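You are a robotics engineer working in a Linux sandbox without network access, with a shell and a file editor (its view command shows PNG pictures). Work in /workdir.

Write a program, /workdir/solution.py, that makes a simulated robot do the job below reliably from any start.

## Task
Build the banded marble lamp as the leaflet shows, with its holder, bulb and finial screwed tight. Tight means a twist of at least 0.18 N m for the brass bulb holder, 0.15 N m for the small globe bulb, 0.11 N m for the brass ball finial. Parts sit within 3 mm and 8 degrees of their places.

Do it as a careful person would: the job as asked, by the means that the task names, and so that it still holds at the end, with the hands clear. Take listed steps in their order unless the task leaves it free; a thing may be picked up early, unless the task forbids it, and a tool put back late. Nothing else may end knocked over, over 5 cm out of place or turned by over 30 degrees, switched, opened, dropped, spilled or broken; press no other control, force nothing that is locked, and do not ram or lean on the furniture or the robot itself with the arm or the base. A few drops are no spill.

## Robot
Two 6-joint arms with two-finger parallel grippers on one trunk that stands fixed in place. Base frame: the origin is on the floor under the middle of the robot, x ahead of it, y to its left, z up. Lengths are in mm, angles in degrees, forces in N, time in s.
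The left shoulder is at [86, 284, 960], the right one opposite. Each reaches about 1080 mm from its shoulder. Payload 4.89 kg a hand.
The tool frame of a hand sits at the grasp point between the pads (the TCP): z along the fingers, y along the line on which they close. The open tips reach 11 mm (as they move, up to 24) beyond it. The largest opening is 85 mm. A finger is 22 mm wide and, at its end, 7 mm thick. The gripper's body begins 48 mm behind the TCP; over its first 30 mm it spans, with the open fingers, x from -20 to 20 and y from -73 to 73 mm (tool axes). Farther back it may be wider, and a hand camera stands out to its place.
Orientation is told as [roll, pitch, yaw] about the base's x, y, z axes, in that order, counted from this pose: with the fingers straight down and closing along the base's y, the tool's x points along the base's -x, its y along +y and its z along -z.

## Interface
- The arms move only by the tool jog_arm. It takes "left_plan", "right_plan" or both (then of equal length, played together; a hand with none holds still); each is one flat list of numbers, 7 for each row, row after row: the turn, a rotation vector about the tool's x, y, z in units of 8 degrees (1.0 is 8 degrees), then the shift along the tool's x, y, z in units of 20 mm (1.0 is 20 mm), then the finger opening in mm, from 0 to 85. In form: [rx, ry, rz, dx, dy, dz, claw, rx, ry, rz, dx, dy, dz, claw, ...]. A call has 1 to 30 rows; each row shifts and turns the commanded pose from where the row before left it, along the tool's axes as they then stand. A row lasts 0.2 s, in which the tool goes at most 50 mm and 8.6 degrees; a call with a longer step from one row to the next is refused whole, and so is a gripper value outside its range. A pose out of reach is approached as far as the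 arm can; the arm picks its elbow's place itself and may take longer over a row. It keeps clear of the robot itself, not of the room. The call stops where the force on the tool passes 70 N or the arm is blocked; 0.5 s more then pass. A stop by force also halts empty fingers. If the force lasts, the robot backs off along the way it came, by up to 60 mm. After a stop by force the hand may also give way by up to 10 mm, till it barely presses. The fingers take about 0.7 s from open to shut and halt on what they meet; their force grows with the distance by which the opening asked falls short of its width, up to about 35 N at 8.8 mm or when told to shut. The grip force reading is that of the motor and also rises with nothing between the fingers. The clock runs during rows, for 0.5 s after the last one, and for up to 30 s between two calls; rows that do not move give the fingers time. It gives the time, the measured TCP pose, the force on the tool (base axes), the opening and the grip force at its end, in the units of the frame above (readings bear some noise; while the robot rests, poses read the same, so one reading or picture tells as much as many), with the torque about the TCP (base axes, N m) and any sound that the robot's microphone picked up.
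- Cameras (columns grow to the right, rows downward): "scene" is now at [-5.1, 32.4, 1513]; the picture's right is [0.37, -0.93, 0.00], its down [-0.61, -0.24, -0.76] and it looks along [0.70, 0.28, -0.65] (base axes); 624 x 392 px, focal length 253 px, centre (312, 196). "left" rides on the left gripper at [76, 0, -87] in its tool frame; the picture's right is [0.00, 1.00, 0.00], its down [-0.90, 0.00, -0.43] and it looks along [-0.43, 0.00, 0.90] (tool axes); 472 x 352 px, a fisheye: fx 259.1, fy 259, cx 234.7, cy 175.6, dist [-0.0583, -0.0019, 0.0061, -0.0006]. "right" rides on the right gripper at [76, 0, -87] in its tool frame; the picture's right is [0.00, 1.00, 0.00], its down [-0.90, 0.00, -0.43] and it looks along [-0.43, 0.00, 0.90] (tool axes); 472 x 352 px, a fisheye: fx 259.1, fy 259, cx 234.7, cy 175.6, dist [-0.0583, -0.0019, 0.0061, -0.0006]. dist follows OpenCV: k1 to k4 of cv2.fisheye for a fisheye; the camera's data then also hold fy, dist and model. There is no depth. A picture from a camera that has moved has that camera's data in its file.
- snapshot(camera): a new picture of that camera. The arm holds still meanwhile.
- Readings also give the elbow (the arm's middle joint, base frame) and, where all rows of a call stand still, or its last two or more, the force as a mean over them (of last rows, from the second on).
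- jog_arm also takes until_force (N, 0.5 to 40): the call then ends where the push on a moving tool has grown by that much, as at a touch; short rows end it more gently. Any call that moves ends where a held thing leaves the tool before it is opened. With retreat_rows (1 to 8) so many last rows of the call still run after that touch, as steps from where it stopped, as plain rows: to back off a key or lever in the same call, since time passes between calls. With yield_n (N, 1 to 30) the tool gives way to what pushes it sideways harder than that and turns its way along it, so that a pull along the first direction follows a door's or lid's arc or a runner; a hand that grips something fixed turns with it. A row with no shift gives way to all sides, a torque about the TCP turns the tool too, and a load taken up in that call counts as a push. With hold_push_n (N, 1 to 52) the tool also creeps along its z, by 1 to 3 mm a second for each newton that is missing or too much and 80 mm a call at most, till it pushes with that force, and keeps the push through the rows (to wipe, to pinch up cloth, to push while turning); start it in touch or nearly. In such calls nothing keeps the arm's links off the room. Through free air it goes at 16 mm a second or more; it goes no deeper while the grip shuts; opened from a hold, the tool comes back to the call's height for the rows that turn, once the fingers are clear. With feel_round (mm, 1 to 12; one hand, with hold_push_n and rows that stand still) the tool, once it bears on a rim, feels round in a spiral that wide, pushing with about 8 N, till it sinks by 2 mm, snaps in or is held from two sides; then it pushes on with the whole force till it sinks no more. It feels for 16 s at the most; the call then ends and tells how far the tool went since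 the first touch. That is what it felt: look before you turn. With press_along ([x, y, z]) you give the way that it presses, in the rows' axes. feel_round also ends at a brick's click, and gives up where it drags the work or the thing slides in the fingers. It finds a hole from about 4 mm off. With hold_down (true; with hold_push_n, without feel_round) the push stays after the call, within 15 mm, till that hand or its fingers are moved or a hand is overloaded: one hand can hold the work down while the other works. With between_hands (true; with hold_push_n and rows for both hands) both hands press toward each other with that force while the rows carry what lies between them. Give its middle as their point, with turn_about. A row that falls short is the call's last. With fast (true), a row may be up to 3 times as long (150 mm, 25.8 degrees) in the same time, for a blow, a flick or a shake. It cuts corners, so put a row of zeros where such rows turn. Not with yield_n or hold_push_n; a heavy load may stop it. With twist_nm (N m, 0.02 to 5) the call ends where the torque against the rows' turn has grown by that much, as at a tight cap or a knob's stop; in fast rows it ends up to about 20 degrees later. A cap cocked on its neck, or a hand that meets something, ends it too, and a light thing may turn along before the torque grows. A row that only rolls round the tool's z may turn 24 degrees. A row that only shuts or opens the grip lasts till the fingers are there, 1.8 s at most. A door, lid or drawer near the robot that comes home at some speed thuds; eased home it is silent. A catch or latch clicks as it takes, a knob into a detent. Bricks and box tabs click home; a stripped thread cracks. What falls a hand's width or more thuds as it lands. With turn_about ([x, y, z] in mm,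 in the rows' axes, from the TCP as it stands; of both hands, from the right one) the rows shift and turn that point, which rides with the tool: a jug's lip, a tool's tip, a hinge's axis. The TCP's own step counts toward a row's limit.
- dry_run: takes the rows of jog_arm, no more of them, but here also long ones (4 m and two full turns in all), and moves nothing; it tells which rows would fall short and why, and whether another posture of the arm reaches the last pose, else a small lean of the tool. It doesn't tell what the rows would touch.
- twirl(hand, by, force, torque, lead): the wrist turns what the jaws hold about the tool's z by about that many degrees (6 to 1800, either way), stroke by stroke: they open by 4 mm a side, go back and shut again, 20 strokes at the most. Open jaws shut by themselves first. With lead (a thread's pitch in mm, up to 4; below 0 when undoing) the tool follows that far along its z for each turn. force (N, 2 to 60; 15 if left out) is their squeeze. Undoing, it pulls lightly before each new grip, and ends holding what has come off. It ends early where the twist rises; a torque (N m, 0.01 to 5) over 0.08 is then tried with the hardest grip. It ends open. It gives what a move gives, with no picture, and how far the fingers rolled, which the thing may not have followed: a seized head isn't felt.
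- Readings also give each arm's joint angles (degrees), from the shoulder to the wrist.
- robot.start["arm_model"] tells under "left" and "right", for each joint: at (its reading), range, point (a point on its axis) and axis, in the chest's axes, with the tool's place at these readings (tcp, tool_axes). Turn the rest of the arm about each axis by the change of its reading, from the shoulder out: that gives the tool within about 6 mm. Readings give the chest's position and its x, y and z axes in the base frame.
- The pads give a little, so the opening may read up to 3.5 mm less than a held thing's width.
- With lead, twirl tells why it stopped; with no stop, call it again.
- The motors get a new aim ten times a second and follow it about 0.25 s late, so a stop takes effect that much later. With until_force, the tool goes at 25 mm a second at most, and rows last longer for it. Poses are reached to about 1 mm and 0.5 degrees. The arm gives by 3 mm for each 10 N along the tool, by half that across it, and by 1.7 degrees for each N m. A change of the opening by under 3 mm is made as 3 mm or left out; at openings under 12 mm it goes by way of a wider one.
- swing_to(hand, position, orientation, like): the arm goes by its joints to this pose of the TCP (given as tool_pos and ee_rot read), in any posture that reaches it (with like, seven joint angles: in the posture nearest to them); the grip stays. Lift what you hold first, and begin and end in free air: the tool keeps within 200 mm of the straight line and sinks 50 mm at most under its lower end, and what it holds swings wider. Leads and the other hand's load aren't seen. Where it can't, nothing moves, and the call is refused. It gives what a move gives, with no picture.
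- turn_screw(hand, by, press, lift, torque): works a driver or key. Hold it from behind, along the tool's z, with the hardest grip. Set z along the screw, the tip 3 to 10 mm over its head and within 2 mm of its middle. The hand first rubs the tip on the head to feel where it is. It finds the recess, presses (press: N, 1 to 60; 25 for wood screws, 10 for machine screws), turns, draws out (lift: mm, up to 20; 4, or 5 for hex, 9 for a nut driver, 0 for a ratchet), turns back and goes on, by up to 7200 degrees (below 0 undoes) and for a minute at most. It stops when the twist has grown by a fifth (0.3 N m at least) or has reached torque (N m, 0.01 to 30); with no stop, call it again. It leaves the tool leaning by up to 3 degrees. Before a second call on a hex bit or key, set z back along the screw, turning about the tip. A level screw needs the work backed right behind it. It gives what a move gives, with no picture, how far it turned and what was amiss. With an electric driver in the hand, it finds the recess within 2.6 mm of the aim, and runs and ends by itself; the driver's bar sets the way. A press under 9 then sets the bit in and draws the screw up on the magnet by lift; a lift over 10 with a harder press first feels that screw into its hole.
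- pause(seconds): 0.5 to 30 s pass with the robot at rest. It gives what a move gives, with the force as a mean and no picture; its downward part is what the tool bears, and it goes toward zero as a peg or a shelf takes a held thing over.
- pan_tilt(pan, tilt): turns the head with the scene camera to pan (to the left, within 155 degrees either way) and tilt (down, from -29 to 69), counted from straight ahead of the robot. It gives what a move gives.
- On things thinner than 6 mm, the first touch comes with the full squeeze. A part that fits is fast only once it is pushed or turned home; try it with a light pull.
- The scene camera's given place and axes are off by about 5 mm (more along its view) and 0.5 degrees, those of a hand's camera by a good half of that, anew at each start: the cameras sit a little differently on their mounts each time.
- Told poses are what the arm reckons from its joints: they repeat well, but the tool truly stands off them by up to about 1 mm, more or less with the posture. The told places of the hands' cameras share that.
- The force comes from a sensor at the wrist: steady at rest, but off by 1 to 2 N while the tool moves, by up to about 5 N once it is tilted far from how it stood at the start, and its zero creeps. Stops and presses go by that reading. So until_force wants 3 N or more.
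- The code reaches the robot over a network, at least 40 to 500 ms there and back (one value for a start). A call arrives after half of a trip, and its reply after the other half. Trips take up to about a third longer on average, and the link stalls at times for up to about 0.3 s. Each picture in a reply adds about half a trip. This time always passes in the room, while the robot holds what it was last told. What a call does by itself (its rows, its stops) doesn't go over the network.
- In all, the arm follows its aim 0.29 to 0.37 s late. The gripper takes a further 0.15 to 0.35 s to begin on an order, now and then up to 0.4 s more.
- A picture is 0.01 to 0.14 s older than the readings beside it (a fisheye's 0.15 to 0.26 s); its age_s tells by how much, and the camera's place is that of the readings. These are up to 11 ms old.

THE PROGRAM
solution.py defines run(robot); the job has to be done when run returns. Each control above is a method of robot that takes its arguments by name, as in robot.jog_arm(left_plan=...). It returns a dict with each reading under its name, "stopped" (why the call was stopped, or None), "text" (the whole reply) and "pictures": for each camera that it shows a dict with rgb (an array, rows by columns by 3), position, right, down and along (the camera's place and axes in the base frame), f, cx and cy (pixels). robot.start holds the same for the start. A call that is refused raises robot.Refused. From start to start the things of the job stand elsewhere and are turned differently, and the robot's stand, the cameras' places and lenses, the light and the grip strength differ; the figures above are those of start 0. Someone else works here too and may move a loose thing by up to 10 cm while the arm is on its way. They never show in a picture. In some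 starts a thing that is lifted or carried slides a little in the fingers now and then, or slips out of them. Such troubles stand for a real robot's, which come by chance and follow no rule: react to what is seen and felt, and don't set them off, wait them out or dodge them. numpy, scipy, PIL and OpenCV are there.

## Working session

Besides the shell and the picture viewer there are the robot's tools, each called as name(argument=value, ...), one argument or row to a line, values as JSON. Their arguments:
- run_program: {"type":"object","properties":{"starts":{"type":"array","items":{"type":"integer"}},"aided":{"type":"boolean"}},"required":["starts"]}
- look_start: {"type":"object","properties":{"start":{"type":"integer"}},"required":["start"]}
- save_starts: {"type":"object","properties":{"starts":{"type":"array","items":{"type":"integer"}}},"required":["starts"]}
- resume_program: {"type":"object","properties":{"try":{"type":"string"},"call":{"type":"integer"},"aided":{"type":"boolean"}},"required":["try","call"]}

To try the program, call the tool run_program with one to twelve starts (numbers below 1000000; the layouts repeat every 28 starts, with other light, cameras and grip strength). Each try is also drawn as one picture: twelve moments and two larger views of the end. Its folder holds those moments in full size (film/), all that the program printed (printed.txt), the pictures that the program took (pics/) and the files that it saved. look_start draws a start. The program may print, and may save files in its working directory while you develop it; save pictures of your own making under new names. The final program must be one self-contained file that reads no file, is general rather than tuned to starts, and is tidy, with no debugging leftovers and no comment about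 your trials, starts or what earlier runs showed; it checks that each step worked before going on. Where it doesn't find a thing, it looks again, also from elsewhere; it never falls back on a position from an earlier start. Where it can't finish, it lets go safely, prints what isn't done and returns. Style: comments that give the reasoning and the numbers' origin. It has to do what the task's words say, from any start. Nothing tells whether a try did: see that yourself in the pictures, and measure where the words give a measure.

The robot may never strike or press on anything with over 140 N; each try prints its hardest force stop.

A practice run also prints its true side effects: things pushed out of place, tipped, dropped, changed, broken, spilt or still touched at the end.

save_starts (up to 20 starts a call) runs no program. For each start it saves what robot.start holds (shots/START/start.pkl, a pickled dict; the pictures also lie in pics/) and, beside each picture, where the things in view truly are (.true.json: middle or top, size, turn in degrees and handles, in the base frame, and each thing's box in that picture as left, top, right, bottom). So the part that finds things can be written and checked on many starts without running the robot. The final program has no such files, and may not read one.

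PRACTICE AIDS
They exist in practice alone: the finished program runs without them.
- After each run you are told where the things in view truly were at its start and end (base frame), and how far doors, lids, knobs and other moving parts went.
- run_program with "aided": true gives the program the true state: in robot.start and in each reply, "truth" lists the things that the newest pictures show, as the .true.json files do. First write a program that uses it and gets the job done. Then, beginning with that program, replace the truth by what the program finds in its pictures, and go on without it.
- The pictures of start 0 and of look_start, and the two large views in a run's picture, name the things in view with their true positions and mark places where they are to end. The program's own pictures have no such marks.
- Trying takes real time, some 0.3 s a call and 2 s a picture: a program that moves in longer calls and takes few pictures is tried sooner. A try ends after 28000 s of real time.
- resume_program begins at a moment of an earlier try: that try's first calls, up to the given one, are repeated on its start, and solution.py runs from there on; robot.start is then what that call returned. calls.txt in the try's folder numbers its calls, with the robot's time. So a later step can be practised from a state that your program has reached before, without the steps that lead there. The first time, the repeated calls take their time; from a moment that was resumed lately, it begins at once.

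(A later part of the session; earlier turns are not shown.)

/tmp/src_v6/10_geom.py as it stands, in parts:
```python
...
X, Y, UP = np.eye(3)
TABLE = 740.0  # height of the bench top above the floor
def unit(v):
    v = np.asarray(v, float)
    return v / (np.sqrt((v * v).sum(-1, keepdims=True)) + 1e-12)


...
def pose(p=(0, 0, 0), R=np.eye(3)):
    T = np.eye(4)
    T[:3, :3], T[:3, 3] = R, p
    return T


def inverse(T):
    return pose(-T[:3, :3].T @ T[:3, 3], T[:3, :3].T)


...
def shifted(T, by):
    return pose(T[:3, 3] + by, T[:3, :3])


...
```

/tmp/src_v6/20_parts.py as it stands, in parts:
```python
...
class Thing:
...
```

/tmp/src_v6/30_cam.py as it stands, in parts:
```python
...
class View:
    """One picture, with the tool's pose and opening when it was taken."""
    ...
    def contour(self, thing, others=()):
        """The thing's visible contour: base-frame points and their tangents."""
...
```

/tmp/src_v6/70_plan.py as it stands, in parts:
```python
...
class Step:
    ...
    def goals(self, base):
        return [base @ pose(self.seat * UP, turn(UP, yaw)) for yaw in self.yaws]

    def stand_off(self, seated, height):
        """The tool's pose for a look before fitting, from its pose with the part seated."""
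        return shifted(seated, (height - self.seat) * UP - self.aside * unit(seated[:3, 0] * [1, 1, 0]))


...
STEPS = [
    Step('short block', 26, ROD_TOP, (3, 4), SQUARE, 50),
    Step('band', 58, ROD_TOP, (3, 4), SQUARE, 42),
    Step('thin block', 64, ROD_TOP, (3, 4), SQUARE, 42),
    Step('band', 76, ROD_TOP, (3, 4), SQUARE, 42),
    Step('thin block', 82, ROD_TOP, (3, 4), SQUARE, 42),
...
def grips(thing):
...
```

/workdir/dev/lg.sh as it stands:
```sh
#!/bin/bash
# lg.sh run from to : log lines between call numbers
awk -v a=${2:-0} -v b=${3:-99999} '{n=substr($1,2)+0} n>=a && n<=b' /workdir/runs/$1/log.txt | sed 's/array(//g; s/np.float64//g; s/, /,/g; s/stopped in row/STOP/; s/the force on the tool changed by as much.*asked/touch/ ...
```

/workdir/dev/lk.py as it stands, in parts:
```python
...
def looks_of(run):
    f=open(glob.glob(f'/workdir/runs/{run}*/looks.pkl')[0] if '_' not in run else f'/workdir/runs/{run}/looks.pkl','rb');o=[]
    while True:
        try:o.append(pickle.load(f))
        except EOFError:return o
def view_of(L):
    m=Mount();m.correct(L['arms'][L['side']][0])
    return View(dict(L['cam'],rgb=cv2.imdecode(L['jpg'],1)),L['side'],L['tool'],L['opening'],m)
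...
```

View /tmp/m1.png

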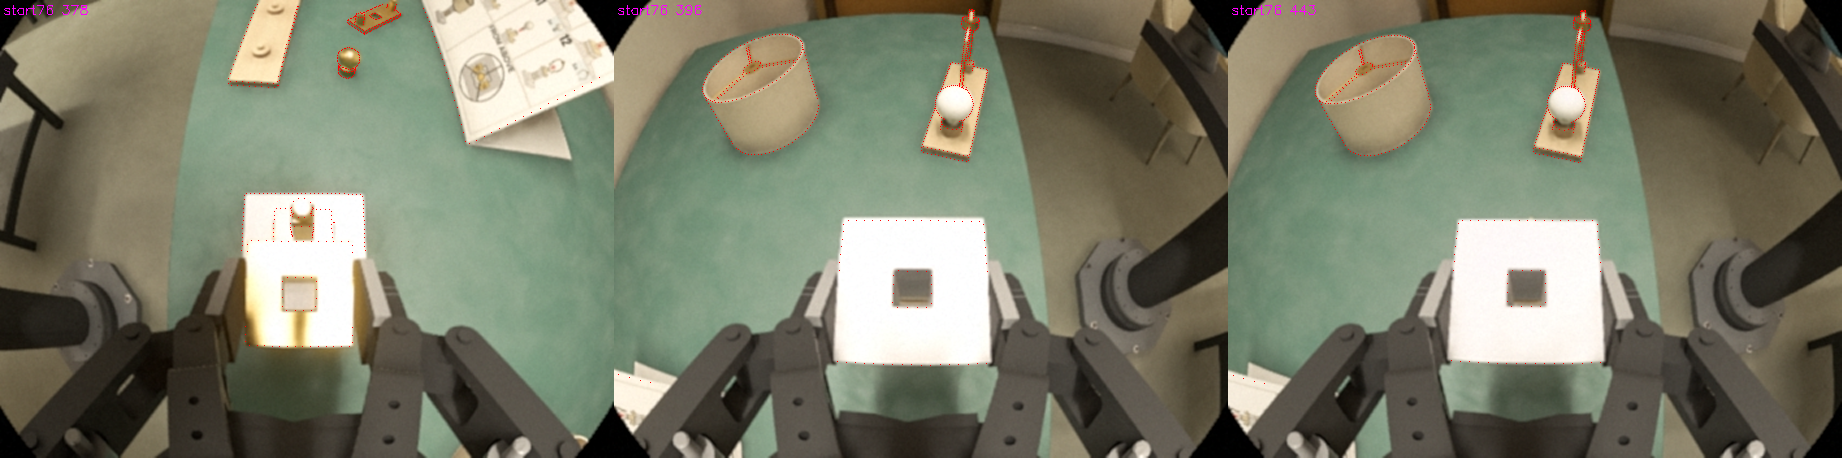

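View /tmp/m.png

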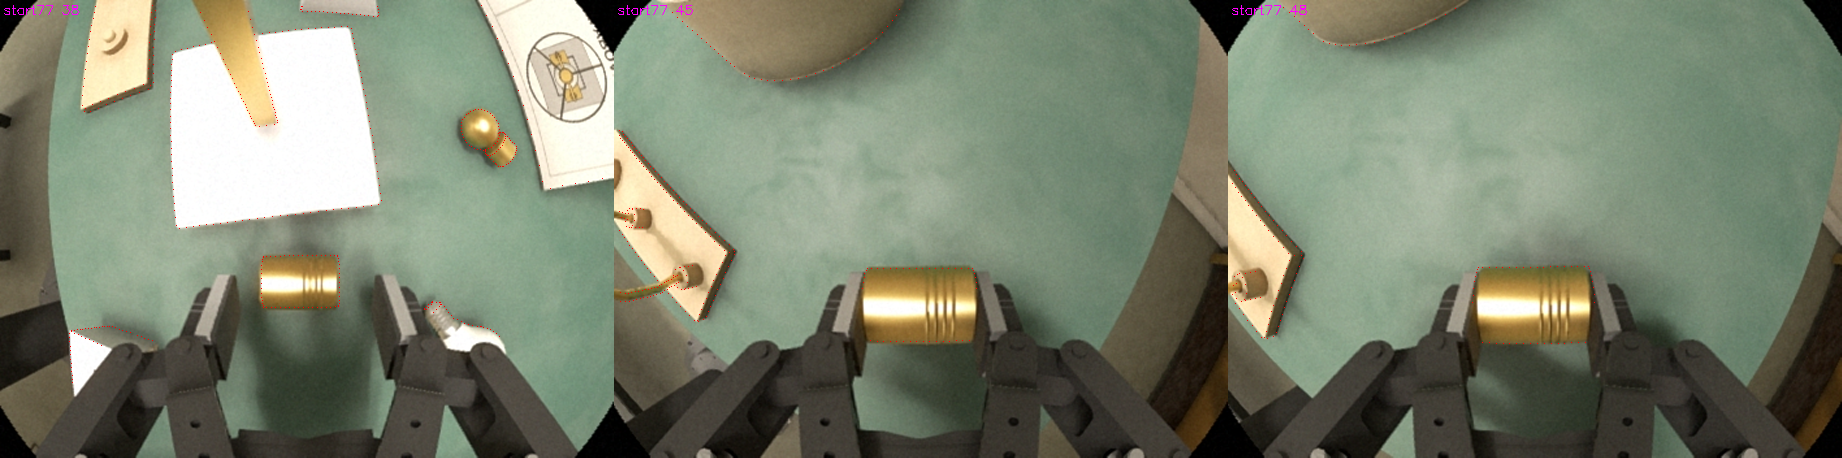

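```bash
cd /workdir/src; cat 30_cam.py
```

```text
# ======================================================================================
# The gripper's shape, for sight lines and for clearance. It is a parallel linkage, so
# the fingertips advance as it shuts.
# ======================================================================================

PAD_HALF, PAD_LENGTH = 11.0, 37.5
CAMERA = pose((76.3, 0, -86.6), turn(Y, -25.48) @ turn(UP, 90))  # as told, in the tool frame


def fingertip(opening):
    """How far the tips reach beyond the TCP (measured by touching the bench)."""
    return float(np.interp(opening, [0, 12, 30, 43, 56, 70, 85], [24.4, 24.5, 23.8, 22.6, 20.1, 16.5, 11.3]))


def slab(half_x, outline):
    """Corners of a (y, z) outline drawn out along the tool's x."""
    return np.array([(x, y, z) for x in (-half_x, half_x) for y, z in outline], float)


def bar(a, b, radius):
    """Outline of a link between two pivots."""
    return [np.add(end, radius * d[:2]) for end in (a, b) for d in circle(6)]


def finger_parts(opening):
    """Corners of each finger's pad, its back, its knuckle and its two links."""
    w, tip = opening / 2, fingertip(opening)
    root = tip - PAD_LENGTH
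    inner, outer = (w + 7.7, tip - 44.5), (w + 25.7, tip - 51)
    crank = np.interp(opening, [0, 43, 85], [55, 61, 62]), np.interp(opening, [0, 43, 85], [-63, -74, -87])
    parts = [slab(PAD_HALF, [(w, tip), (w + 7, tip), (w + 7, root), (w, root)]),
             slab(7.5, [(w + 7, tip - 6), (w + 11.5, tip - 8), (w + 14, root - 4), (w + 7, root - 4)]),
             slab(7.5, bar(inner, outer, 7.5)),
             slab(19.5, bar(inner, (13.2, -77), 6.5)),
             slab(13.5, bar(outer, crank, 7.5))]
    return parts + [corners * [1, -1, 1] for corners in parts]


PALM = slab(20.0, [(-20, -48), (20, -48), (42, -78), (42, -102), (-42, -102), (-42, -78)])


@functools.cache
def gripper(opening):
    return [Solid(corners) for corners in finger_parts(opening) + [PALM]]


# ======================================================================================
# Pictures from the hand cameras
# ======================================================================================

EDGE_SLOPE = 7.0  # grey levels per pixel that make half an edge; grain gives about 2


class Mount:
    """How a camera truly sits against its told pose, and its true focal length against the told one."""

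    def __init__(self):
        self.error = np.zeros(7)  # shift, turn vector (camera axes) and zoom in per cent
        self.T = np.eye(4)

    def correct(self, step):
        self.error = self.error + step
        self.T = pose(self.error[:3], turn(self.error[3:6], 1))


class View:
    """One picture, with the tool's pose and opening when it was taken."""

    def __init__(self, picture, side, tool, opening, mount):
        self.side, self.tool, self.opening = side, tool, opening
        self.mount = mount  # shared by all views of this camera, and refined in place
        self.focal = np.array([picture['f'], picture['fy']])
        self.centre = np.array([picture['cx'], picture['cy']])
        self.dist = np.asarray(picture['dist'])
        self.rgb = picture['rgb']
        self.size = np.array(self.rgb.shape[1::-1])
        # Brightness and two colour differences. Colour counts more, because it marks the
        # parts' outlines on the green bench while shadows and highlights change brightness.
        mix = np.array([[0.3, 0.4, 0.3], [2.0, -2.0, 0.0], [0.0, 0.9, -0.9]], np.float32)
        self.image = cv2.GaussianBlur(self.rgb.astype(np.float32) @ mix.T, (0, 0), 0.7)
        self.hand = gripper(round(opening))

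    @property
    def T(self):
        return self.tool @ CAMERA @ self.mount.T

    def project(self, points, T=None):
        """Pixels of base-frame points, by OpenCV's fisheye model."""
        T = self.T if T is None else T
        p = (points - T[:3, 3]) @ T[:3, :3]
        off = np.sqrt(p[..., 0] ** 2 + p[..., 1] ** 2) + 1e-9
        theta = np.minimum(np.arctan2(off, p[..., 2]), 1.5)
        k, t2 = self.dist, theta * theta
        scale = theta * (1 + t2 * (k[0] + t2 * (k[1] + t2 * (k[2] + t2 * k[3])))) / off
        return p[..., :2] * scale[..., None] * self.focal * (1 + self.mount.error[6] / 100) + self.centre

    def within(self, pixels, border=3):
        """Inside the frame and inside the lens's image circle (265 px)."""
        radius = np.sqrt(((pixels - self.centre) ** 2).sum(-1))
        return (pixels > border).all(-1) & (pixels < self.size - 1 - border).all(-1) & (radius < 262 - border)

    def sample(self, image, pixels):
        flat = pixels.reshape(len(pixels), -1, 2).astype(np.float32)
        values = cv2.remap(image, flat, None, cv2.INTER_LINEAR, borderMode=cv2.BORDER_REPLICATE)
        return values.reshape(pixels.shape[:-1] + image.shape[2:])

    def open(self):
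        """Mask of the pixels that show the room, not the gripper or the lens's dark corners."""
        hand = np.zeros(self.rgb.shape[:2], np.uint8)
        for solid in self.hand:
            cv2.fillConvexPoly(hand, cv2.convexHull(self.project(place(self.tool, solid.corners)).astype(np.int32)), 1)
        pixels = np.stack(np.meshgrid(*map(np.arange, self.size)), -1)
        return ((cv2.dilate(hand, np.ones((13, 13))) == 0) & self.within(pixels)).astype(np.uint8)

    def green(self):
        """1 where a pixel shows the bench, lit or shaded, and 0 elsewhere."""
        rgb = cv2.GaussianBlur(self.rgb.astype(np.float32), (0, 0), 0.8)
        tint = (rgb[..., 1] - rgb[..., 0]) / (rgb[..., 1] + rgb[..., 0] + 20)
        # Each picture has its own colour cast, so the bench in it sets the scale.
        bench = np.median(np.r_[tint[(tint > 0.05) & (rgb[..., 1] > 60)], 0.09])
        return np.clip((tint / np.float32(bench) - 0.35) / 0.3, 0, 1)

    def behind_hand(self, points, grow):
        hidden = np.zeros(len(points), bool)
        near = np.flatnonzero(self.sample(self.open, self.project(points)) == 0) if len(points) else ()
        if len(near):
            to_tool = inverse(self.tool)
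            points, eye = place(to_tool, points[near]), place(to_tool, self.T[:3, 3])
            hidden[near] = np.any([solid.hides(points, eye, grow) for solid in self.hand], axis=0)
        return hidden

    def behind(self, points, things):
        eye, hidden = self.T[:3, 3], np.zeros(len(points), bool)
        rays = unit(points - eye)
        for thing in things:
            to_it = thing.middle - eye
            near = np.flatnonzero(rays @ to_it > np.sqrt(max(to_it @ to_it - thing.shape.radius ** 2, 0)))
            if len(near):
                local = inverse(thing.T)
                for solid in thing.shape.solids:
                    hidden[near] |= solid.hides(place(local, points[near]), place(local, eye), 1.0)
        return hidden

    def contour(self, thing, others=()):
        """The thing's visible contour: base-frame points and their tangents."""
        eye = place(inverse(thing.T), self.T[:3, 3])
        points, tangents = thing.shape.contours(eye)
        keep = self.within(self.project(place(thing.T, points)))
        points, tangents = points[keep], tangents[keep]
        keep = np.ones(len(points), bool)
        if len(thing.shape.solids) > 1:
            for solid in thing.shape.solids:
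                keep &= ~solid.hides(points, eye, -0.4)
        points, tangents = place(thing.T, points[keep]), tangents[keep] @ thing.T[:3, :3].T
        keep = ~self.behind_hand(points, 0.8) & ~self.behind(points, [t for t in others if t is not thing])
        return points[keep], tangents[keep]

    def edges(self, points, tangents, reach, half=EDGE_SLOPE):
        """Look across the contour for the nearest strong edge, up to reach pixels away.

        Returns the pixels found, the contour's outward normals there and each edge's strength (0 to 1).
        """
        pixels = self.project(points)
        along = unit(self.project(points + 0.5 * tangents) - pixels)
        normals = along[:, ::-1] * [1, -1]
        steps = np.arange(-np.ceil(reach) - 1.5, np.ceil(reach) + 1.6, 0.5)
        grid = (pixels[:, None, None] + steps[:, None, None] * normals[:, None, None]
                + np.array([-1.2, 0, 1.2])[:, None] * along[:, None, None])
        profile = self.sample(self.image, grid).mean(2)
        slope = np.sqrt(((profile[:, 2:] - profile[:, :-2]) ** 2).sum(-1))
        left, middle, right, steps = slope[:, :-2], slope[:, 1:-1], slope[:, 2:], steps[2:-2]
        strength = middle ** 2 / (middle ** 2 + half ** 2)
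        merit = strength * ((middle >= left) & (middle >= right)) * np.exp(-(steps / reach) ** 2)
        if reach > 2:
            # No part is green: an edge with bench just outside it outranks highlights, shadows and the far side.
            green = self.sample(self.green, grid[:, :, 1])
            inside, outside = np.pad(green, ((0, 0), (1, 0)), 'edge')[:, :-5], np.pad(green, ((0, 0), (0, 1)), 'edge')[:, 5:]
            merit *= (1 - 0.7 * inside) * (1 + 1.5 * outside * (1 - inside))
        best = np.arange(len(points)), merit.argmax(1)
        bend = np.minimum(left[best] - 2 * middle[best] + right[best], -1e-6)
        offset = steps[best[1]] + 0.25 * np.clip((left[best] - right[best]) / bend, -1, 1)
        return pixels + offset[:, None] * normals, normals, strength[best] * (merit[best] > 0)


# ======================================================================================
# Fitting shapes to pictures
# ======================================================================================

# How far a pose may be off, as spreads of its shift and its turn about the base axes.
RESTING = (20, 20, 0.02, 0.02, 0.02, 20)  # on a known level: only x, y and yaw are open
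FREE = (20, 20, 10, 15, 15, 20)


def edge_equations(view, points, targets, normals):
    """Distances (px) from projected points to their edges, and their gradients in the base frame."""
    T = view.T
    pixels = view.project(points[:, None] + np.vstack([np.zeros(3), 0.1 * np.eye(3)]), T)
    slopes = ((pixels[:, 1:] - pixels[:, :1]) * normals[:, None]).sum(-1) / 0.1
    return ((targets - pixels[:, 0]) * normals).sum(-1), slopes


def twist_rows(points, slopes, about):
    return np.hstack([slopes, np.radians(cross(points - about, slopes))])


def fit(group, views, others=(), spread=RESTING, reaches=(5, 3, 2, 1.2), frame=None):
    """Move things as one body till their contours lie on the pictures' edges (robust Gauss-Newton).

    The spread holds along the axes and about the origin of frame; by default these are the
    base axes and the first thing's middle.
    """
    frame = pose(group[0].middle) if frame is None else frame
    axes = np.kron(np.eye(2), frame[:3, :3])
    prior, moved = axes @ np.diag(1 / np.square(spread, dtype=float)) @ axes.T, np.zeros(6)
    for reach in reaches:
        found = []
        for view, thing in itertools.product(views, group):
            points, tangents = view.contour(thing, others)
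            if len(points):
                found.append((view, thing, place(inverse(thing.T), points), *view.edges(points, tangents, reach)))
        for _ in range(2):
            H, g, about = prior.copy(), -prior @ moved, frame[:3, 3] + moved[:3]
            for view, thing, local, targets, normals, strength in found:
                points = place(thing.T, local)
                miss, slopes = edge_equations(view, points, targets, normals)
                rows = twist_rows(points, slopes, about)
                weight = strength / (1 + (2 * miss / reach) ** 2) ** 2
                H += (rows.T * weight) @ rows
                g += rows.T @ (weight * miss)
            step = np.linalg.solve(H, g)
            moved += step
            for thing in group:
                thing.T = shifted(turned(thing.T, turn(step[3:], 1), about), step[:3])
    return support(group, views, others)


def edge_marks(group, views, others=()):
    """For each visible contour sample, how well it lies on an edge (0 to 1)."""
    marks = [np.zeros(0)]
    for view, thing in itertools.product(views, group):
        points, tangents = view.contour(thing, others)
        if len(points):
            # The shapes are good to 0.8 mm, which close up is more than the pixel that the edges are good to.
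            slack = np.clip(0.8 * view.focal[0] / np.linalg.norm(points - view.T[:3, 3], axis=1), 1, 2)
            targets, _, strength = view.edges(points, tangents, min(2, 1.5 * slack.mean()))
            marks.append(strength * np.exp(-0.5 * ((targets - view.project(points)) ** 2).sum(-1) / slack ** 2))
    return np.concatenate(marks)


def support(group, views, others=()):
    """The share of the visible contour that lies on an edge, or None if too little of it is in view."""
    marks = edge_marks(group, views, others)
    return marks.mean() if len(marks) >= 12 else None


def pad_outline():
    """The front edges of the wide-open pads in the tool frame, where a true camera shows them."""
    near, far, inner, outer, tip = 10.0, -9.0, 42.1, 49.9, 9.5
    ends = [((near, inner + 1.5, tip), (near, outer - 0.5, tip)),
            ((near - 2, inner, tip), (far + 2, inner, tip)),
            ((far, inner, tip - 2), (far, inner, tip - 28)),
            ((near, outer, tip - 2), (near, outer, tip - 8))]
    samples = np.array([np.r_[p, unit(np.subtract(b, a))] for a, b in ends for p in line(a, b, 1.5)])
    samples = np.vstack([samples, samples * [1, -1, 1, 1, -1, 1]])
    return samples[:, :3], samples[:, 3:]


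MOUNT_SPREAD = (3, 3, 3, 0.3, 0.3, 0.3, 0.4)


def calibrate(things, views, reaches=(5, 3, 2, 1.5)):
    """Fit the things and both cameras' mounts together.

    The things fix the mounts at bench distance; the pads, whose place is known, fix them close up.
    """
    mounts = list({id(view.mount): view.mount for view in views}.values())
    first = 6 * len(things)
    spread = np.concatenate([RESTING if thing.level else FREE for thing in things] + [MOUNT_SPREAD] * len(mounts))
    pads = pad_outline()
    for reach in reaches:
        found = []
        for view in views:
            for i, thing in enumerate(things):
                if np.linalg.norm(view.T[:3, 3] - thing.middle) < 520:
                    points, tangents = view.contour(thing, things)
                    if len(points):
                        found.append((view, i, place(inverse(thing.T), points), reach, *view.edges(points, tangents, reach)))
            if view.opening > 84:
                points, tangents = place(view.tool, pads[0]), pads[1] @ view.tool[:3, :3].T
                found.append((view, None, points, 2.5 * reach, *view.edges(points, tangents, 2.5 * reach, 60)))
        for _ in range(2):
            H = np.diag(1 / spread ** 2)
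            g = -H @ np.concatenate([np.zeros(first)] + [mount.error for mount in mounts])
            for view, i, points, scale, targets, normals, strength in found:
                T = view.T
                points = points if i is None else place(things[i].T, points)
                miss, slopes = edge_equations(view, points, targets, normals)
                rows = np.column_stack([-twist_rows(place(inverse(T), points), slopes @ T[:3, :3], 0),
                                        ((targets - view.centre) * normals).sum(-1) / 100])
                index = first + 7 * mounts.index(view.mount) + np.arange(7)
                if i is not None:
                    rows, index = np.hstack([twist_rows(points, slopes, things[i].middle), rows]), np.r_[6 * i + np.arange(6), index]
                weight = strength / (1 + (2 * miss / scale) ** 2) ** 2
                H[np.ix_(index, index)] += (rows.T * weight) @ rows
                g[index] += rows.T @ (weight * miss)
            step = np.linalg.solve(H, g)
            for thing, change in zip(things, step[:first].reshape(-1, 6)):
                thing.T = shifted(turned(thing.T, turn(change[3:], 1), thing.middle), change[:3])
            for mount, change in zip(mounts, step[first:].reshape(-1, 7)):
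                mount.correct(change)
```

```bash
cd /workdir/dev; cat dv.py | head -40; cat harness.py | head -80; grep -h "PICK" ../runs/02[67]_start*/log.txt ../runs/030_start*/log.txt | sed 's/^\[[0-9]* [0-9]*s\] //' | sed 's/ w .*//; s/left\|right//' | sort | uniq -c | sort -k2 | awk '{$1=$1};1' | tr '\n' ';'
```

```text
"""dev helpers: load src modules, load logs"""
import glob,pickle,json,time,sys
exec(''.join(open(f).read() for f in sorted(glob.glob('/workdir/src/*.py'))))
from vlib import grid,label,face,plane
np.set_printoptions(precision=2,suppress=True,linewidth=200)
KIND={'marble lamp foot':'foot','short marble block':'short block','brass band':'band','thin marble block':'thin block','tall marble block':'tall block','harp saddle':'saddle','brass lamp harp':'harp','small lampshade':'shade','brass bulb holder':'holder','small globe bulb':'bulb','brass ball finial':'finial','oak parts stand':'stand','oak peg board':'peg board'}
def truth(s):
    T={}
    for c in ('scene','left','right'):
        for t in json.load(open(f'/workdir/shots/{s%28}/pics/000_{c}.true.json'))['things']: T[(t['name'],tuple(t['centre']))]=t
    return [dict(t,kind=KIND[t['name']]) for t in T.values() if t['name'] in KIND]
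def mounts(): return {'left':Mount(),'right':Mount()}
def survey_views(s,M,run='007'):
    return [View(p,h,pose(*T),w,M[h]) for h,T,w,p in pickle.load(open(f'/workdir/runs/{run}_start{s}/log.pkl','rb'))]
def overlay(v,things,k=3,box=None,hand=False,others=None):
    im=cv2.resize(v.rgb,None,fx=k,fy=k,interpolation=cv2.INTER_CUBIC)
    for t in things:
        P,_=v.contour(t,things if others is None else others)
        for u in v.project(P): cv2.circle(im,tuple(((u+.5)*k-.5).round().astype(int).tolist()),1 if k>3 else 0,(255,0,0),-1)
    if hand:
        for s in v.hand:
            c=s.corners; P=np.vstack([line(a,b,4,True) for a,b in itertools.combinations(c,2)])
            cv2.polylines(im,[cv2.convexHull((v.project(place(v.tool,P))*k).astype(np.int32))],True,(0,255,255))
    if box is not None:
        u=v.project(np.array(box[0],float))*k;r=int(box[1]*k)
        im=cv2.getRectSubPix(im,(2*r,2*r),(float(round(u[0]))+.5,float(round(u[1]))+.5))
    return im
def lying_thing(kind,c,az,tilt,level=True):
    R=turn(UP,az)@turn(Y,tilt);return Thing(kind,pose(np.array(c)-R@SHAPES[kind].middle,R),level)
def true_things(s,kinds=('foot','short block','tall block','thin block','band','shade','peg board','stand')):
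    out=[]
    for t in truth(s):
        if t['kind'] in kinds:
            R=turn(UP,t['yaw']);out.append(Thing(t['kind'],pose([*t['centre'][:2],t['foot_top_z'][0]],R)))
    return out
def close_views(M):
    return [(n,t,View(p,h,pose(*T),85,M[h])) for n,h,t,p,T in pickle.load(open('/workdir/runs/005_start0/log.pkl','rb'))[6:]]
def gauge(v,o,u,w,x0,x1,z0,z1,k,step=10):
    a=x0+(np.arange(int((x1-x0)*k))+.5)/k;b=z1-(np.arange(int((z1-z0)*k))+.5)/k
    m=v.project(o+a[None,:,None]*u+b[:,None,None]*w).astype(np.float32)


# ---------------- dev harness (not in the final file) ----------------
import pickle, time, os, traceback, json
np.set_printoptions(precision=1, suppress=True, linewidth=200)
KIND={'marble lamp foot':'foot','short marble block':'short block','brass band':'band','thin marble block':'thin block','tall marble block':'tall block','harp saddle':'saddle','brass lamp harp':'harp','small lampshade':'shade','brass bulb holder':'holder','small globe bulb':'bulb','brass ball finial':'finial','oak parts stand':'stand','oak peg board':'peg board'}
class Dev:
    n=0;job=None;log=None;truth=[];looks=[];t=0;drop=False
def note(*a):
    Dev.log.write(f'[{Dev.n} {Dev.t:.0f}s] '+' '.join(str(x) for x in a)+'\n');Dev.log.flush()
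class Spy:
    def __init__(s,r): s.r=r;s.start=r.start;s.Refused=r.Refused
    def __getattr__(s,name):
        def f(**k):
            try: o=getattr(s.r,name)(**k)
            except s.r.Refused as e: note('REFUSED',name,e);raise
            Dev.n+=1
            if o.get('truth'): Dev.truth=o['truth']
            if name!='snapshot':
                Dev.t=o['time_s'];h='left' if 'left_plan' in k or k.get('hand')=='left' else 'right'
                opt={a:(np.round(b,2).tolist() if a!='hand' else b) for a,b in k.items() if 'plan' not in a}
                note('   ',name[:5],h[0],len(k.get(h+'_plan',[]))//7,opt or '',o[h+'_tool_pos'],o[h+'_ee_rot'],'F',o[h+'_contact_force'],'T',o[h+'_torque'],'w',o[h+'_grip_width'],(o['stopped'] or '')[:400 if name=='twirl' else 75],
                  {a:v for a,v in o.items() if not a.startswith(('left_','right_','chest','head','time','text','truth','pictures','stopped','left joints','right joints'))} or '')
            return o
        return f
def state(j):
    ix={id(t):i for i,t in enumerate(j.things)}
    return dict(n=Dev.n,things=[dict(kind=t.kind,T=t.T,level=t.level,inspected=t.inspected,doubted=t.doubted,fallen=t.fallen,ready=t.ready) for t in j.things],extra=dict(shunned=j.shunned,fruitless=j.fruitless),lost=[(t.kind,t.T,t.fallen) for t in j.lost],site=None if j.site is None else ix.get(id(j.site),j.site.T),source={h:a.source for h,a in j.arms.items()},lamp=[ix[id(t)] for t in j.lamp],bench=None if j.bench is None else np.packbits(j.bench),
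      arms={h:(a.mount.error,a.opening,ix.get(id(a.held)),a.in_hand) for h,a in j.arms.items()})
def restore(j,S):
    Dev.n=S['n'];j.things=[]
    for d in S['things']:
        t=Thing(d['kind'],d['T'],d['level']);t.inspected=d['inspected'];t.doubted=d.get('doubted',False);t.fallen=d.get('fallen',False);t.ready=d.get('ready',False);j.things.append(t)
    for k,T,f in S.get('lost',[]): j.lost.append(Thing(k,T));j.lost[-1].fallen=f
    x=S.get('site',S['lamp'][0] if S['lamp'] else None);j.site=None if x is None else j.things[x] if isinstance(x,int) else Thing('foot',x)
    j.lamp=[j.things[i] for i in S['lamp']];j.bench=None if S['bench'] is None else np.unpackbits(S['bench']).reshape(GRID_SIZE)
    j.__dict__.update(S.get('extra',{}))
    for h,(e,o,i,H) in S['arms'].items():
        j.arms[h].source=S.get('source',{}).get(h)
        a=j.arms[h];a.mount.correct(e-a.mount.error);a.opening=o;a.held=None if i is None else j.things[i];a.in_hand=H
def err(t):
    c=[a for a in Dev.truth if KIND.get(a['name'])==t.kind]
    if not c: return ''
    a=min(c,key=lambda a:np.linalg.norm(t.middle-a['centre']))
    return f"err {t.middle-a['centre']} tilt {angle(t.T[:3,2],UP):.0f}/{a['tilt']} yaw {(bearing(t.T[:3,0])-a['yaw']+45)%90-45:.1f}"
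def wrap(cls,name,before=None,after=None):
    f=getattr(cls,name)
    def g(s,*a,**k):
        x=before(s,*a,**k) if before else None
        try: r=f(s,*a,**k)
        except Trouble as e:
            if name in('confirm','see_held'): after(s,x,None,*a,**k)
            raise
        if after: after(s,x,r,*a,**k)
        return r
    setattr(cls,name,g)
def install():
    def looked(s,x,v):
        pickle.dump(dict(state(Dev.job),side=s.side,tool=v.tool,opening=v.opening,jpg=cv2.imencode('.png',v.rgb)[1],cam=dict(f=v.focal[0],fy=v.focal[1],cx=v.centre[0],cy=v.centre[1],dist=v.dist),truth=Dev.truth,bench=None),Dev.looks);Dev.looks.flush();note('    look')
    wrap(Arm,'look',None,looked)
    def ck(s,*a,**k):
        pickle.dump(state(s),open(f'ck{Dev.n}.pkl','wb'));note('CKPT',len(s.lamp),getattr(a[0],'kind','') if a else '',f'cpu {time.process_time():.0f}')
    wrap(Fitter,'next_move',ck);wrap(Fitter,'clear_hands',ck)
    wrap(Fitter,'pick',lambda s,a,p,g:note('PICK',p.kind,a.side,'lean',g.lean,'w',g.width,p.middle))
    wrap(Fitter,'put',lambda s,a,T:note('PUT',T[:3,3],T[2,:3]))
    wrap(Fitter,'mate',lambda s,a,st,*r:note('MATE',st.kind),lambda s,x,r,a,st,*b:note('  reached',round(a.held.T[2,3]-TABLE,1),'of',st.rests))
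    wrap(Workshop,'find_on_lamp',None,lambda s,x,r,st,v:note('  ONLAMP',st.kind,round(r.T[2,3]-TABLE,1),round(r.score,2),len(s.lamp),err(r)))
    wrap(Workshop,'hunt',lambda s,k,g:note('HUNTING',k),lambda s,x,r,k,g:note('HUNT',k,(s.things[-1].middle,s.things[-1].T[2,:3],round(s.things[-1].score,2),err(s.things[-1])) if k not in missing(s.things) else 'not found'))
    wrap(Fitter,'push',lambda s,a,p,f,l:note('PUSH',p.kind,a.side,p.middle,(l-f)[:3,3]))
    travel=Workshop.travel;rng=np.random.default_rng(int(os.getcwd().split('start')[-1].split('/')[0]) if 'start' in os.getcwd() else None);play=Arm.play
    def dropping(s,arm,T):
        Dev.drop=arm.held is not None and rng.random()<DROP(arm.held.kind)
        travel(s,arm,T)
    def played(s,rows,**k):
        if Dev.drop:
            Dev.drop=False;i=int(rng.integers(max(1,len(rows)//4),max(2,min(len(rows)-3,26))));w=min(85,s.width+25);note('DROPPED',s.held.kind)
            s.link.call('jog_arm',**{s.side+'_plan':[float(v) for n,row in enumerate(rows[:i+3]) for v in (*row[:3]/8,*row[3:]/20,w if n>=i else 0)]});rows=[np.zeros(6)]*3
        return play(s,rows,**k)
    Workshop.travel=dropping;Arm.play=played
    wrap(Arm,'feel_round',lambda s:note('FEELROUND',s.held.kind,round(s.held.T[2,3]-TABLE,1)))
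105 PICK band lean 3;26 PICK bulb lean -3;6 PICK bulb lean -4;2 PICK bulb lean -6;3 PICK bulb lean -8;32 PICK bulb lean 0;1 PICK bulb lean 3;1 PICK bulb lean 4;2 PICK bulb lean 5;1 PICK bulb lean 6;1 PICK bulb lean 9;4 PICK bulb lean None;3 PICK finial lean -3;5 PICK finial lean -4;1 PICK finial lean -6;1 PICK finial lean -8;32 PICK finial lean 0;17 PICK finial lean 3;9 PICK finial lean 4;8 PICK finial lean 5;1 PICK finial lean 7;1 PICK finial lean 8;2 PICK finial lean 9;4 PICK finial lean None;28 PICK foot lean 1;4 PICK foot lean 2;4 PICK foot lean 3;1 PICK foot lean 4;24 PICK harp lean 0;9 PICK harp lean 1;6 PICK holder lean -3;1 PICK holder lean -7;35 PICK holder lean 0;1 PICK holder lean 10;18 PICK holder lean 4;11 PICK holder lean 5;5 PICK holder lean None;40 PICK saddle lean 0;4 PICK saddle lean 1;1 PICK saddle lean 3;23 PICK shade lean 0;4 PICK shade lean 1;6 PICK shade lean 2;3 PICK shade lean 3;1 PICK short block lean -2;2 PICK short block lean 0;2 PICK short block lean 2;38 PICK short block lean 3;1 PICK tall block lean -2;36 PICK tall block lean 3;8 PICK tall block lean 4;5 PICK thin block lean 0;70 PICK thin block lean 3;
```

```bash
cd /workdir/dev; cat > t51.py <<'E'
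from lk import *
import copy
L={L['n']:L for L in looks_of('030_start76')}[396]
v0=view_of(L)
site=Thing('foot',pose((788,157,TABLE)))
for i,step in enumerate(STEPS):
    lamp=[site]+[Thing(s.kind,s.goals(site.T)[0]) for s in STEPS[:i]]
    for lean in step.leans:
        gs=[g for g in grips(Thing(step.kind,site.T)) if g.lean==lean]
        out=[]
        for extra in (0,15,30):
            res=[]
            for g in gs[:4]:
                goal=step.goals(site.T)[0]
                for halt in step.halts:
                    T=step.stand_off(goal@g.G,halt)
                    if halt<step.halts[0]: T=shifted(goal@g.G,(halt-step.seat)*UP)
                    T=shifted(T,-extra*unit(T[:3,0]*[1,1,0]))
                    v=View(dict(L['cam'],rgb=v0.rgb),'left',T,g.width,v0.mount)
                    part=Thing(step.kind,T@inverse(g.G))
                    n=[len(v.contour(t,lamp+[part])[0]) for t in lamp]
                    p=v.contour(site,lamp+[part])[0]
                    res.append((sum(n),int((p[:,2]<TABLE+27).sum()),int((p[:,2]>TABLE+140).sum())))
            out.append(min(res))
        print(step.kind,lean,out)
E
python3 t51.py
```

```text
short block 3 [(95, 50, 31), (132, 53, 31), (151, 62, 31)]
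short block 4 [(21, 3, 18), (67, 32, 31), (93, 40, 31)]
band 3 [(137, 56, 31), (178, 58, 31), (212, 65, 31)]
band 4 [(78, 56, 22), (90, 38, 31), (143, 43, 31)]
thin block 3 [(125, 56, 31), (165, 58, 31), (216, 65, 31)]
thin block 4 [(75, 53, 22), (82, 35, 31), (129, 43, 31)]
band 3 [(129, 56, 31), (161, 58, 31), (231, 65, 31)]
band 4 [(78, 56, 22), (94, 38, 31), (138, 43, 31)]
thin block 3 [(121, 56, 31), (153, 58, 31), (234, 65, 31)]
thin block 4 [(75, 53, 22), (88, 35, 31), (126, 43, 31)]
band 3 [(123, 56, 31), (147, 58, 31), (249, 65, 31)]
band 4 [(85, 56, 22), (90, 30, 31), (118, 34, 31)]
band 2 [(149, 74, 21), (218, 82, 32), (283, 88, 31)]
tall block 3 [(89, 42, 29), (124, 45, 31), (162, 43, 31)]
tall block 4 [(0, 0, 0), (22, 0, 22), (68, 15, 31)]
tall block 2 [(173, 68, 25), (228, 76, 31), (284, 81, 31)]
saddle 0 [(162, 87, 23), (176, 87, 21), (198, 88, 30)]
saddle 1 [(167, 92, 22), (143, 69, 21), (172, 69, 29)]
saddle 2 [(123, 58, 12), (152, 70, 29), (217, 70, 29)]
saddle -1 [(268, 57, 29), (151, 36, 29), (109, 41, 21)]
holder 0 [(293, 53, 16), (250, 53, 16), (240, 57, 10)]
bulb 0 [(315, 76, 0), (245, 62, 0), (259, 84, 0)]
harp 0 [(239, 79, 0), (213, 79, 0), (210, 80, 0)]
harp 1 [(163, 73, 0), (186, 75, 0), (198, 82, 0)]
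harp -1 [(302, 86, 0), (276, 85, 0), (237, 82, 0)]
shade 0 [(116, 42, 0), (127, 50, 0), (189, 55, 0)]
shade 1 [(273, 46, 0), (277, 66, 0), (251, 55, 0)]
shade -1 [(166, 97, 0), (178, 64, 0), (214, 69, 0)]
shade 2 [(309, 45, 0), (332, 60, 0), (322, 63, 0)]
finial 0 [(462, 58, 0), (423, 54, 0), (388, 56, 0)]
```

```bash
cd /workdir/dev; cat ed.py; ./lg.sh 030_start84 84 150 190 | grep -v " look$" | awk 'NR<=24 || /TROUBLE|PICK|PUT|held|confirm|SURVEY|HUNT/' | cut -c1-200; echo; ./lg.sh 030_start87 345 372 190 | grep -v " look$"
```

```text
def sub(f,a,b,n=1):
    f=[x for x in __import__('glob').glob('/workdir/src/*') if f in x][0]
    s=open(f).read();assert s.count(a)>=1,(f,a);assert n==0 or s.count(a)==n,(f,a,s.count(a));open(f,'w').write(s.replace(a,b))
def cut(f,a,b,new):
    """replace from the start of a up to the start of b (None: end of file)"""
    f=[x for x in __import__('glob').glob('/workdir/src/*') if f in x][0]
    s=open(f).read();assert s.count(a)==1,(f,a,s.count(a));i=s.index(a);k=len(s) if b is None else s.index(b,i+1);open(f,'w').write(s[:i]+new+s[k:])
[84 235s]   confirm finial 1 moved [-0.6  0.8 -0. ] [-0.  -0.   5.3] sup 0.63  
[84 235s] CKPT 0  cpu 41
[84 235s] PICK foot right lean 3 w 12 [952.6   3.8 821.5]
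[85 246s]     jog_a l 30  [498.5,499.1,1097.4] [-0.3,-0.3,0.2] F [0.0,-0.4,-0.5] T [0.05,-0.02,0.0] w 41.1  
[86 247s]     jog_a l 2  [498.7,499.1,1097.3] [-0.2,-0.3,0.2] F [-0.2,-0.2,-0.6] T [0.0,-0.07,0.01] w 41.1  
[87 254s]     jog_a r 30  [883.6,-65.1,960.2] [-11.1,31.5,152.5] F [1.0,-0.9,0.6] T [0.1,0.14,0.04] w 26.4  
[88 256s]     jog_a r 7  [944.1,3.1,931.3] [0.2,38.4,179.5] F [0.5,-0.7,1.1] T [0.08,0.14,0.05] w 26.4  
[89 256s]   confirm foot 1 moved [0.5 0.4 0. ] [0. 0. 0.] sup 0.87  
[90 259s]     jog_a r 8 {'until_force': 5.0} [943.9,3.9,894.0] [0.1,38.9,180.0] F [0.6,-0.6,1.5] T [0.08,0.2,0.06] w 26.4  
[91 260s]     jog_a r 4 {'until_force': 5.0} [944.8,5.3,877.4] [-0.3,38.3,179.7] F [0.5,-0.4,1.0] T [0.04,0.14,0.04] w 26.4  
[92 262s]     jog_a r 3  [944.8,3.9,876.3] [-0.2,38.3,179.6] F [0.8,-3.3,1.3] T [0.09,0.24,0.06] w 12.1  
[93 264s]     jog_a r 5 {'until_force': 25} [943.8,4.3,898.3] [-0.4,38.4,179.7] F [0.5,-1.8,-7.5] T [0.19,0.25,0.14] w 12.1  
[94 265s]     jog_a r 4  [944.2,4.9,931.2] [-0.4,38.4,179.7] F [1.1,-0.3,-7.5] T [0.02,0.31,0.0] w 12.1  
[94 265s] PUT [694.  60. 740.] [0. 0. 1.]
[95 272s]     jog_a r 30  [758.8,39.9,932.3] [29.7,0.0,-18.6] F [-0.3,-1.2,-8.1] T [-0.49,-0.12,-0.02] w 12.1  
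[96 277s]     jog_a r 21  [694.6,52.5,932.6] [0.0,38.5,-90.3] F [-0.8,-1.6,-9.8] T [0.05,-0.1,-0.05] w 12.1  
[97 277s]   held moved [ -0.2  -0.8 -12.9] [1.6 0.2 0.1] sup 0.13 0.44 
[98 280s]     jog_a r 3 {'until_force': 5.0} [693.3,54.9,900.1] [0.1,37.1,-89.8] F [-1.3,-1.6,-9.5] T [0.02,-0.16,-0.11] w 12.1  
[99 282s]     jog_a r 7 {'until_force': 5.0} [693.8,55.4,897.6] [0.1,37.3,-89.7] F [-1.9,-0.5,-6.8] T [0.11,-0.2,-0.08] w 12.1 STOP 3 (right hand): touch
[100 282s]   held moved [ 0.1  0.9 -0.2] [0.6 0.  0. ] sup 0.49 0.51 
[100 282s] TROUBLE the foot did not meet the bench where it should
[100 282s] CKPT 0  cpu 46
[100 282s] PUT [ 780. -360.  740.] [0. 0. 1.]
[101 289s]     jog_a r 30  [771.5,-362.3,947.8] [0.3,36.2,-155.5] F [0.6,-0.8,-7.8] T [-0.01,0.27,0.09] w 12.1  
[103 290s]   held moved [ 6.2  3.1 -2.3] [ 2.3 -4.9 -0. ] sup 0.5 0.87 
[108 299s]   confirm foot 1 moved [ 0.5  0.1 -0. ] [ 0.  -0.   0.1] sup 0.88  
[138 367s] SURVEY missing [] [('leaflet',(0.74)),('peg board',(0.86)),('stand',(0.76)),('foot',(0.75)),('shade',(0.66)),('harp',(0.7)),('thin block',(0.81)),('thin block',(0.81)),('tall bloc
[138 367s] PICK foot right lean 1 w 12 [ 779.9 -360.1  821.5]
[141 382s]   confirm foot 1 moved [-0.3  0.1 -0. ] [ 0.  -0.  -0.2] sup 0.84  
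[146 392s]     jog_a r 4  [780.7,-362.7,935.0] [0.1,13.0,-65.4] F [0.4,-1.2,-0.6] T [0.16,0.07,0.0] w 0.0 STOP 4 (right hand): the held thing left the tool; the commanded  
[146 392s] TROUBLE the foot has slipped out

[345 1088s]     jog_a r 2  [722.6,-6.6,1130.6] [-0.3,13.7,158.6] F [0.0,-1.1,-0.5] T [0.12,0.04,0.07] w 21.6  
[346 1092s]     jog_a r 6 {'until_force': 5.0} [722.4,-7.1,1049.3] [-0.6,14.0,158.1] F [0.0,-0.7,0.1] T [0.09,0.05,0.08] w 21.6  
[347 1092s]   held moved [ 0.1 -0.1  0.2] [-0.1 -0.   0.1] sup 0.82 0.82 
[347 1092s]   confirm foot 11 moved [-0.1  0.  -0. ] [ 0.   0.  -0.1] sup 0.64  
[348 1096s]     jog_a r 2  [722.2,-6.0,1049.2] [-0.6,14.0,156.6] F [-0.3,-0.5,-0.7] T [0.05,0.02,0.07] w 21.6  
[349 1097s]     jog_a r 2  [722.2,-6.4,1039.0] [-1.0,13.7,156.5] F [0.4,-0.4,-1.2] T [0.04,0.09,0.05] w 21.6  
[350 1098s]     jog_a r 2  [721.6,-6.3,1035.5] [-1.0,13.7,156.5] F [0.2,-0.3,-0.5] T [0.04,0.09,0.06] w 21.6  
[351 1100s]     jog_a r 6 {'until_force': 5.0} [721.7,-6.5,1013.7] [-0.7,13.8,156.5] F [-0.1,0.1,1.1] T [-0.06,-0.04,0.07] w 21.6 STOP 6 (right hand): touch
[351 1100s]   reached 150.4 of 150
[352 1102s]     jog_a r 3  [721.7,-6.6,1013.7] [-0.7,13.8,156.5] F [-0.3,0.3,0.2] T [-0.07,0.01,0.05] w 35.6  
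[353 1104s]     jog_a r 6  [709.5,-2.3,1066.8] [-0.7,13.8,156.5] F [0.7,-0.3,-0.2] T [0.03,0.12,0.03] w 35.6  
[354 1104s]   confirm foot 12 moved [-0.1  0.  -0. ] [ 0.  -0.   0.2] sup 0.63  
[354 1104s] CKPT 12  cpu 70
[354 1104s] PICK shade left lean 0 w 4 [883.4 -19.3 794. ]
[355 1112s]     jog_a r 30  [528.8,-425.7,1096.2] [-1.7,-0.1,23.1] F [0.1,-0.7,-0.7] T [0.11,0.04,0.03] w 35.6  
[356 1115s]     jog_a r 8  [498.3,-498.6,1101.2] [-0.1,0.1,-0.1] F [0.2,-0.7,-0.4] T [0.11,0.07,0.04] w 35.6  
[357 1121s]     jog_a l 25  [832.1,35.3,909.0] [-0.2,-0.1,-136.1] F [-0.1,-0.5,0.5] T [0.08,-0.01,-0.01] w 24.1  
[358 1121s]   confirm shade 1 moved [ 0.2 -0.8 -0. ] [ 0.   0.  -1.5] sup 0.7  
[359 1124s]     jog_a l 8 {'until_force': 5.0} [832.5,35.0,871.9] [0.4,0.0,-137.6] F [0.0,0.0,0.6] T [0.01,0.03,0.0] w 24.1  
[360 1126s]     jog_a l 4 {'until_force': 5.0} [833.4,34.9,853.5] [-0.1,0.3,-138.1] F [0.3,-0.7,0.8] T [0.11,0.05,0.01] w 24.1  
[361 1128s]     jog_a l 3  [833.7,34.9,853.7] [-0.2,-0.2,-138.0] F [0.7,-0.5,0.8] T [0.06,0.02,0.03] w 2.8  
[362 1130s]     jog_a l 5 {'until_force': 9} [833.5,35.7,875.5] [-0.4,-0.2,-138.1] F [-0.2,0.4,-0.1] T [-0.02,0.01,-0.02] w 2.8  
[363 1131s]     jog_a l 4  [833.3,35.7,909.1] [-0.4,-0.2,-138.1] F [0.3,0.1,-0.7] T [0.02,0.08,-0.03] w 2.8  
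[363 1131s] MATE shade
[363 1131s] TROUBLE the left arm finds no free way
[363 1131s] CKPT 12  cpu 72
[363 1131s] PUT [810. 170. 740.] [0. 0. 1.]
[364 1135s]     jog_a l 11  [755.0,221.0,907.6] [0.1,0.2,-133.4] F [-0.2,0.1,-0.7] T [0.05,-0.01,-0.02] w 2.8  
[365 1135s]   held moved [-1.9  1.6  0.3] [ 1.1  1.  -1.4] sup 0.46 0.68 
[366 1138s]     jog_a l 4 {'until_force': 5.0} [755.5,219.6,861.6] [1.5,0.1,-131.9] F [0.4,-0.5,0.3] T [0.12,0.11,0.0] w 2.8  
[367 1140s]     jog_a l 7 {'until_force': 5.0} [755.4,219.5,853.9] [1.5,0.2,-131.9] F [0.6,-0.1,1.3] T [0.04,0.09,-0.02] w 2.8 STOP 4 (left hand): touch
[368 1142s]     jog_a l 3  [755.4,219.6,854.0] [1.5,0.2,-131.9] F [0.1,-0.1,0.9] T [0.01,0.03,-0.01] w 24.1  
[369 1144s]     jog_a l 6  [754.7,220.7,908.7] [1.3,-0.1,-132.4] F [-0.2,0.0,0.6] T [0.01,-0.02,-0.02] w 24.1  
[370 1144s]   confirm shade 1 moved [ 0.8 -0.9 -0. ] [0.  0.  0.9] sup 0.7  
[371 1152s]     jog_a l 30  [703.0,616.2,1027.9] [-0.1,-0.4,-12.9] F [-0.6,0.0,0.1] T [0.02,-0.07,-0.01] w 24.1  
[372 1154s]     jog_a l 6  [697.7,659.9,1038.0] [-0.1,0.1,0.2] F [0.4,-0.9,0.6] T [0.14,0.06,-0.02] w 24.1  
```

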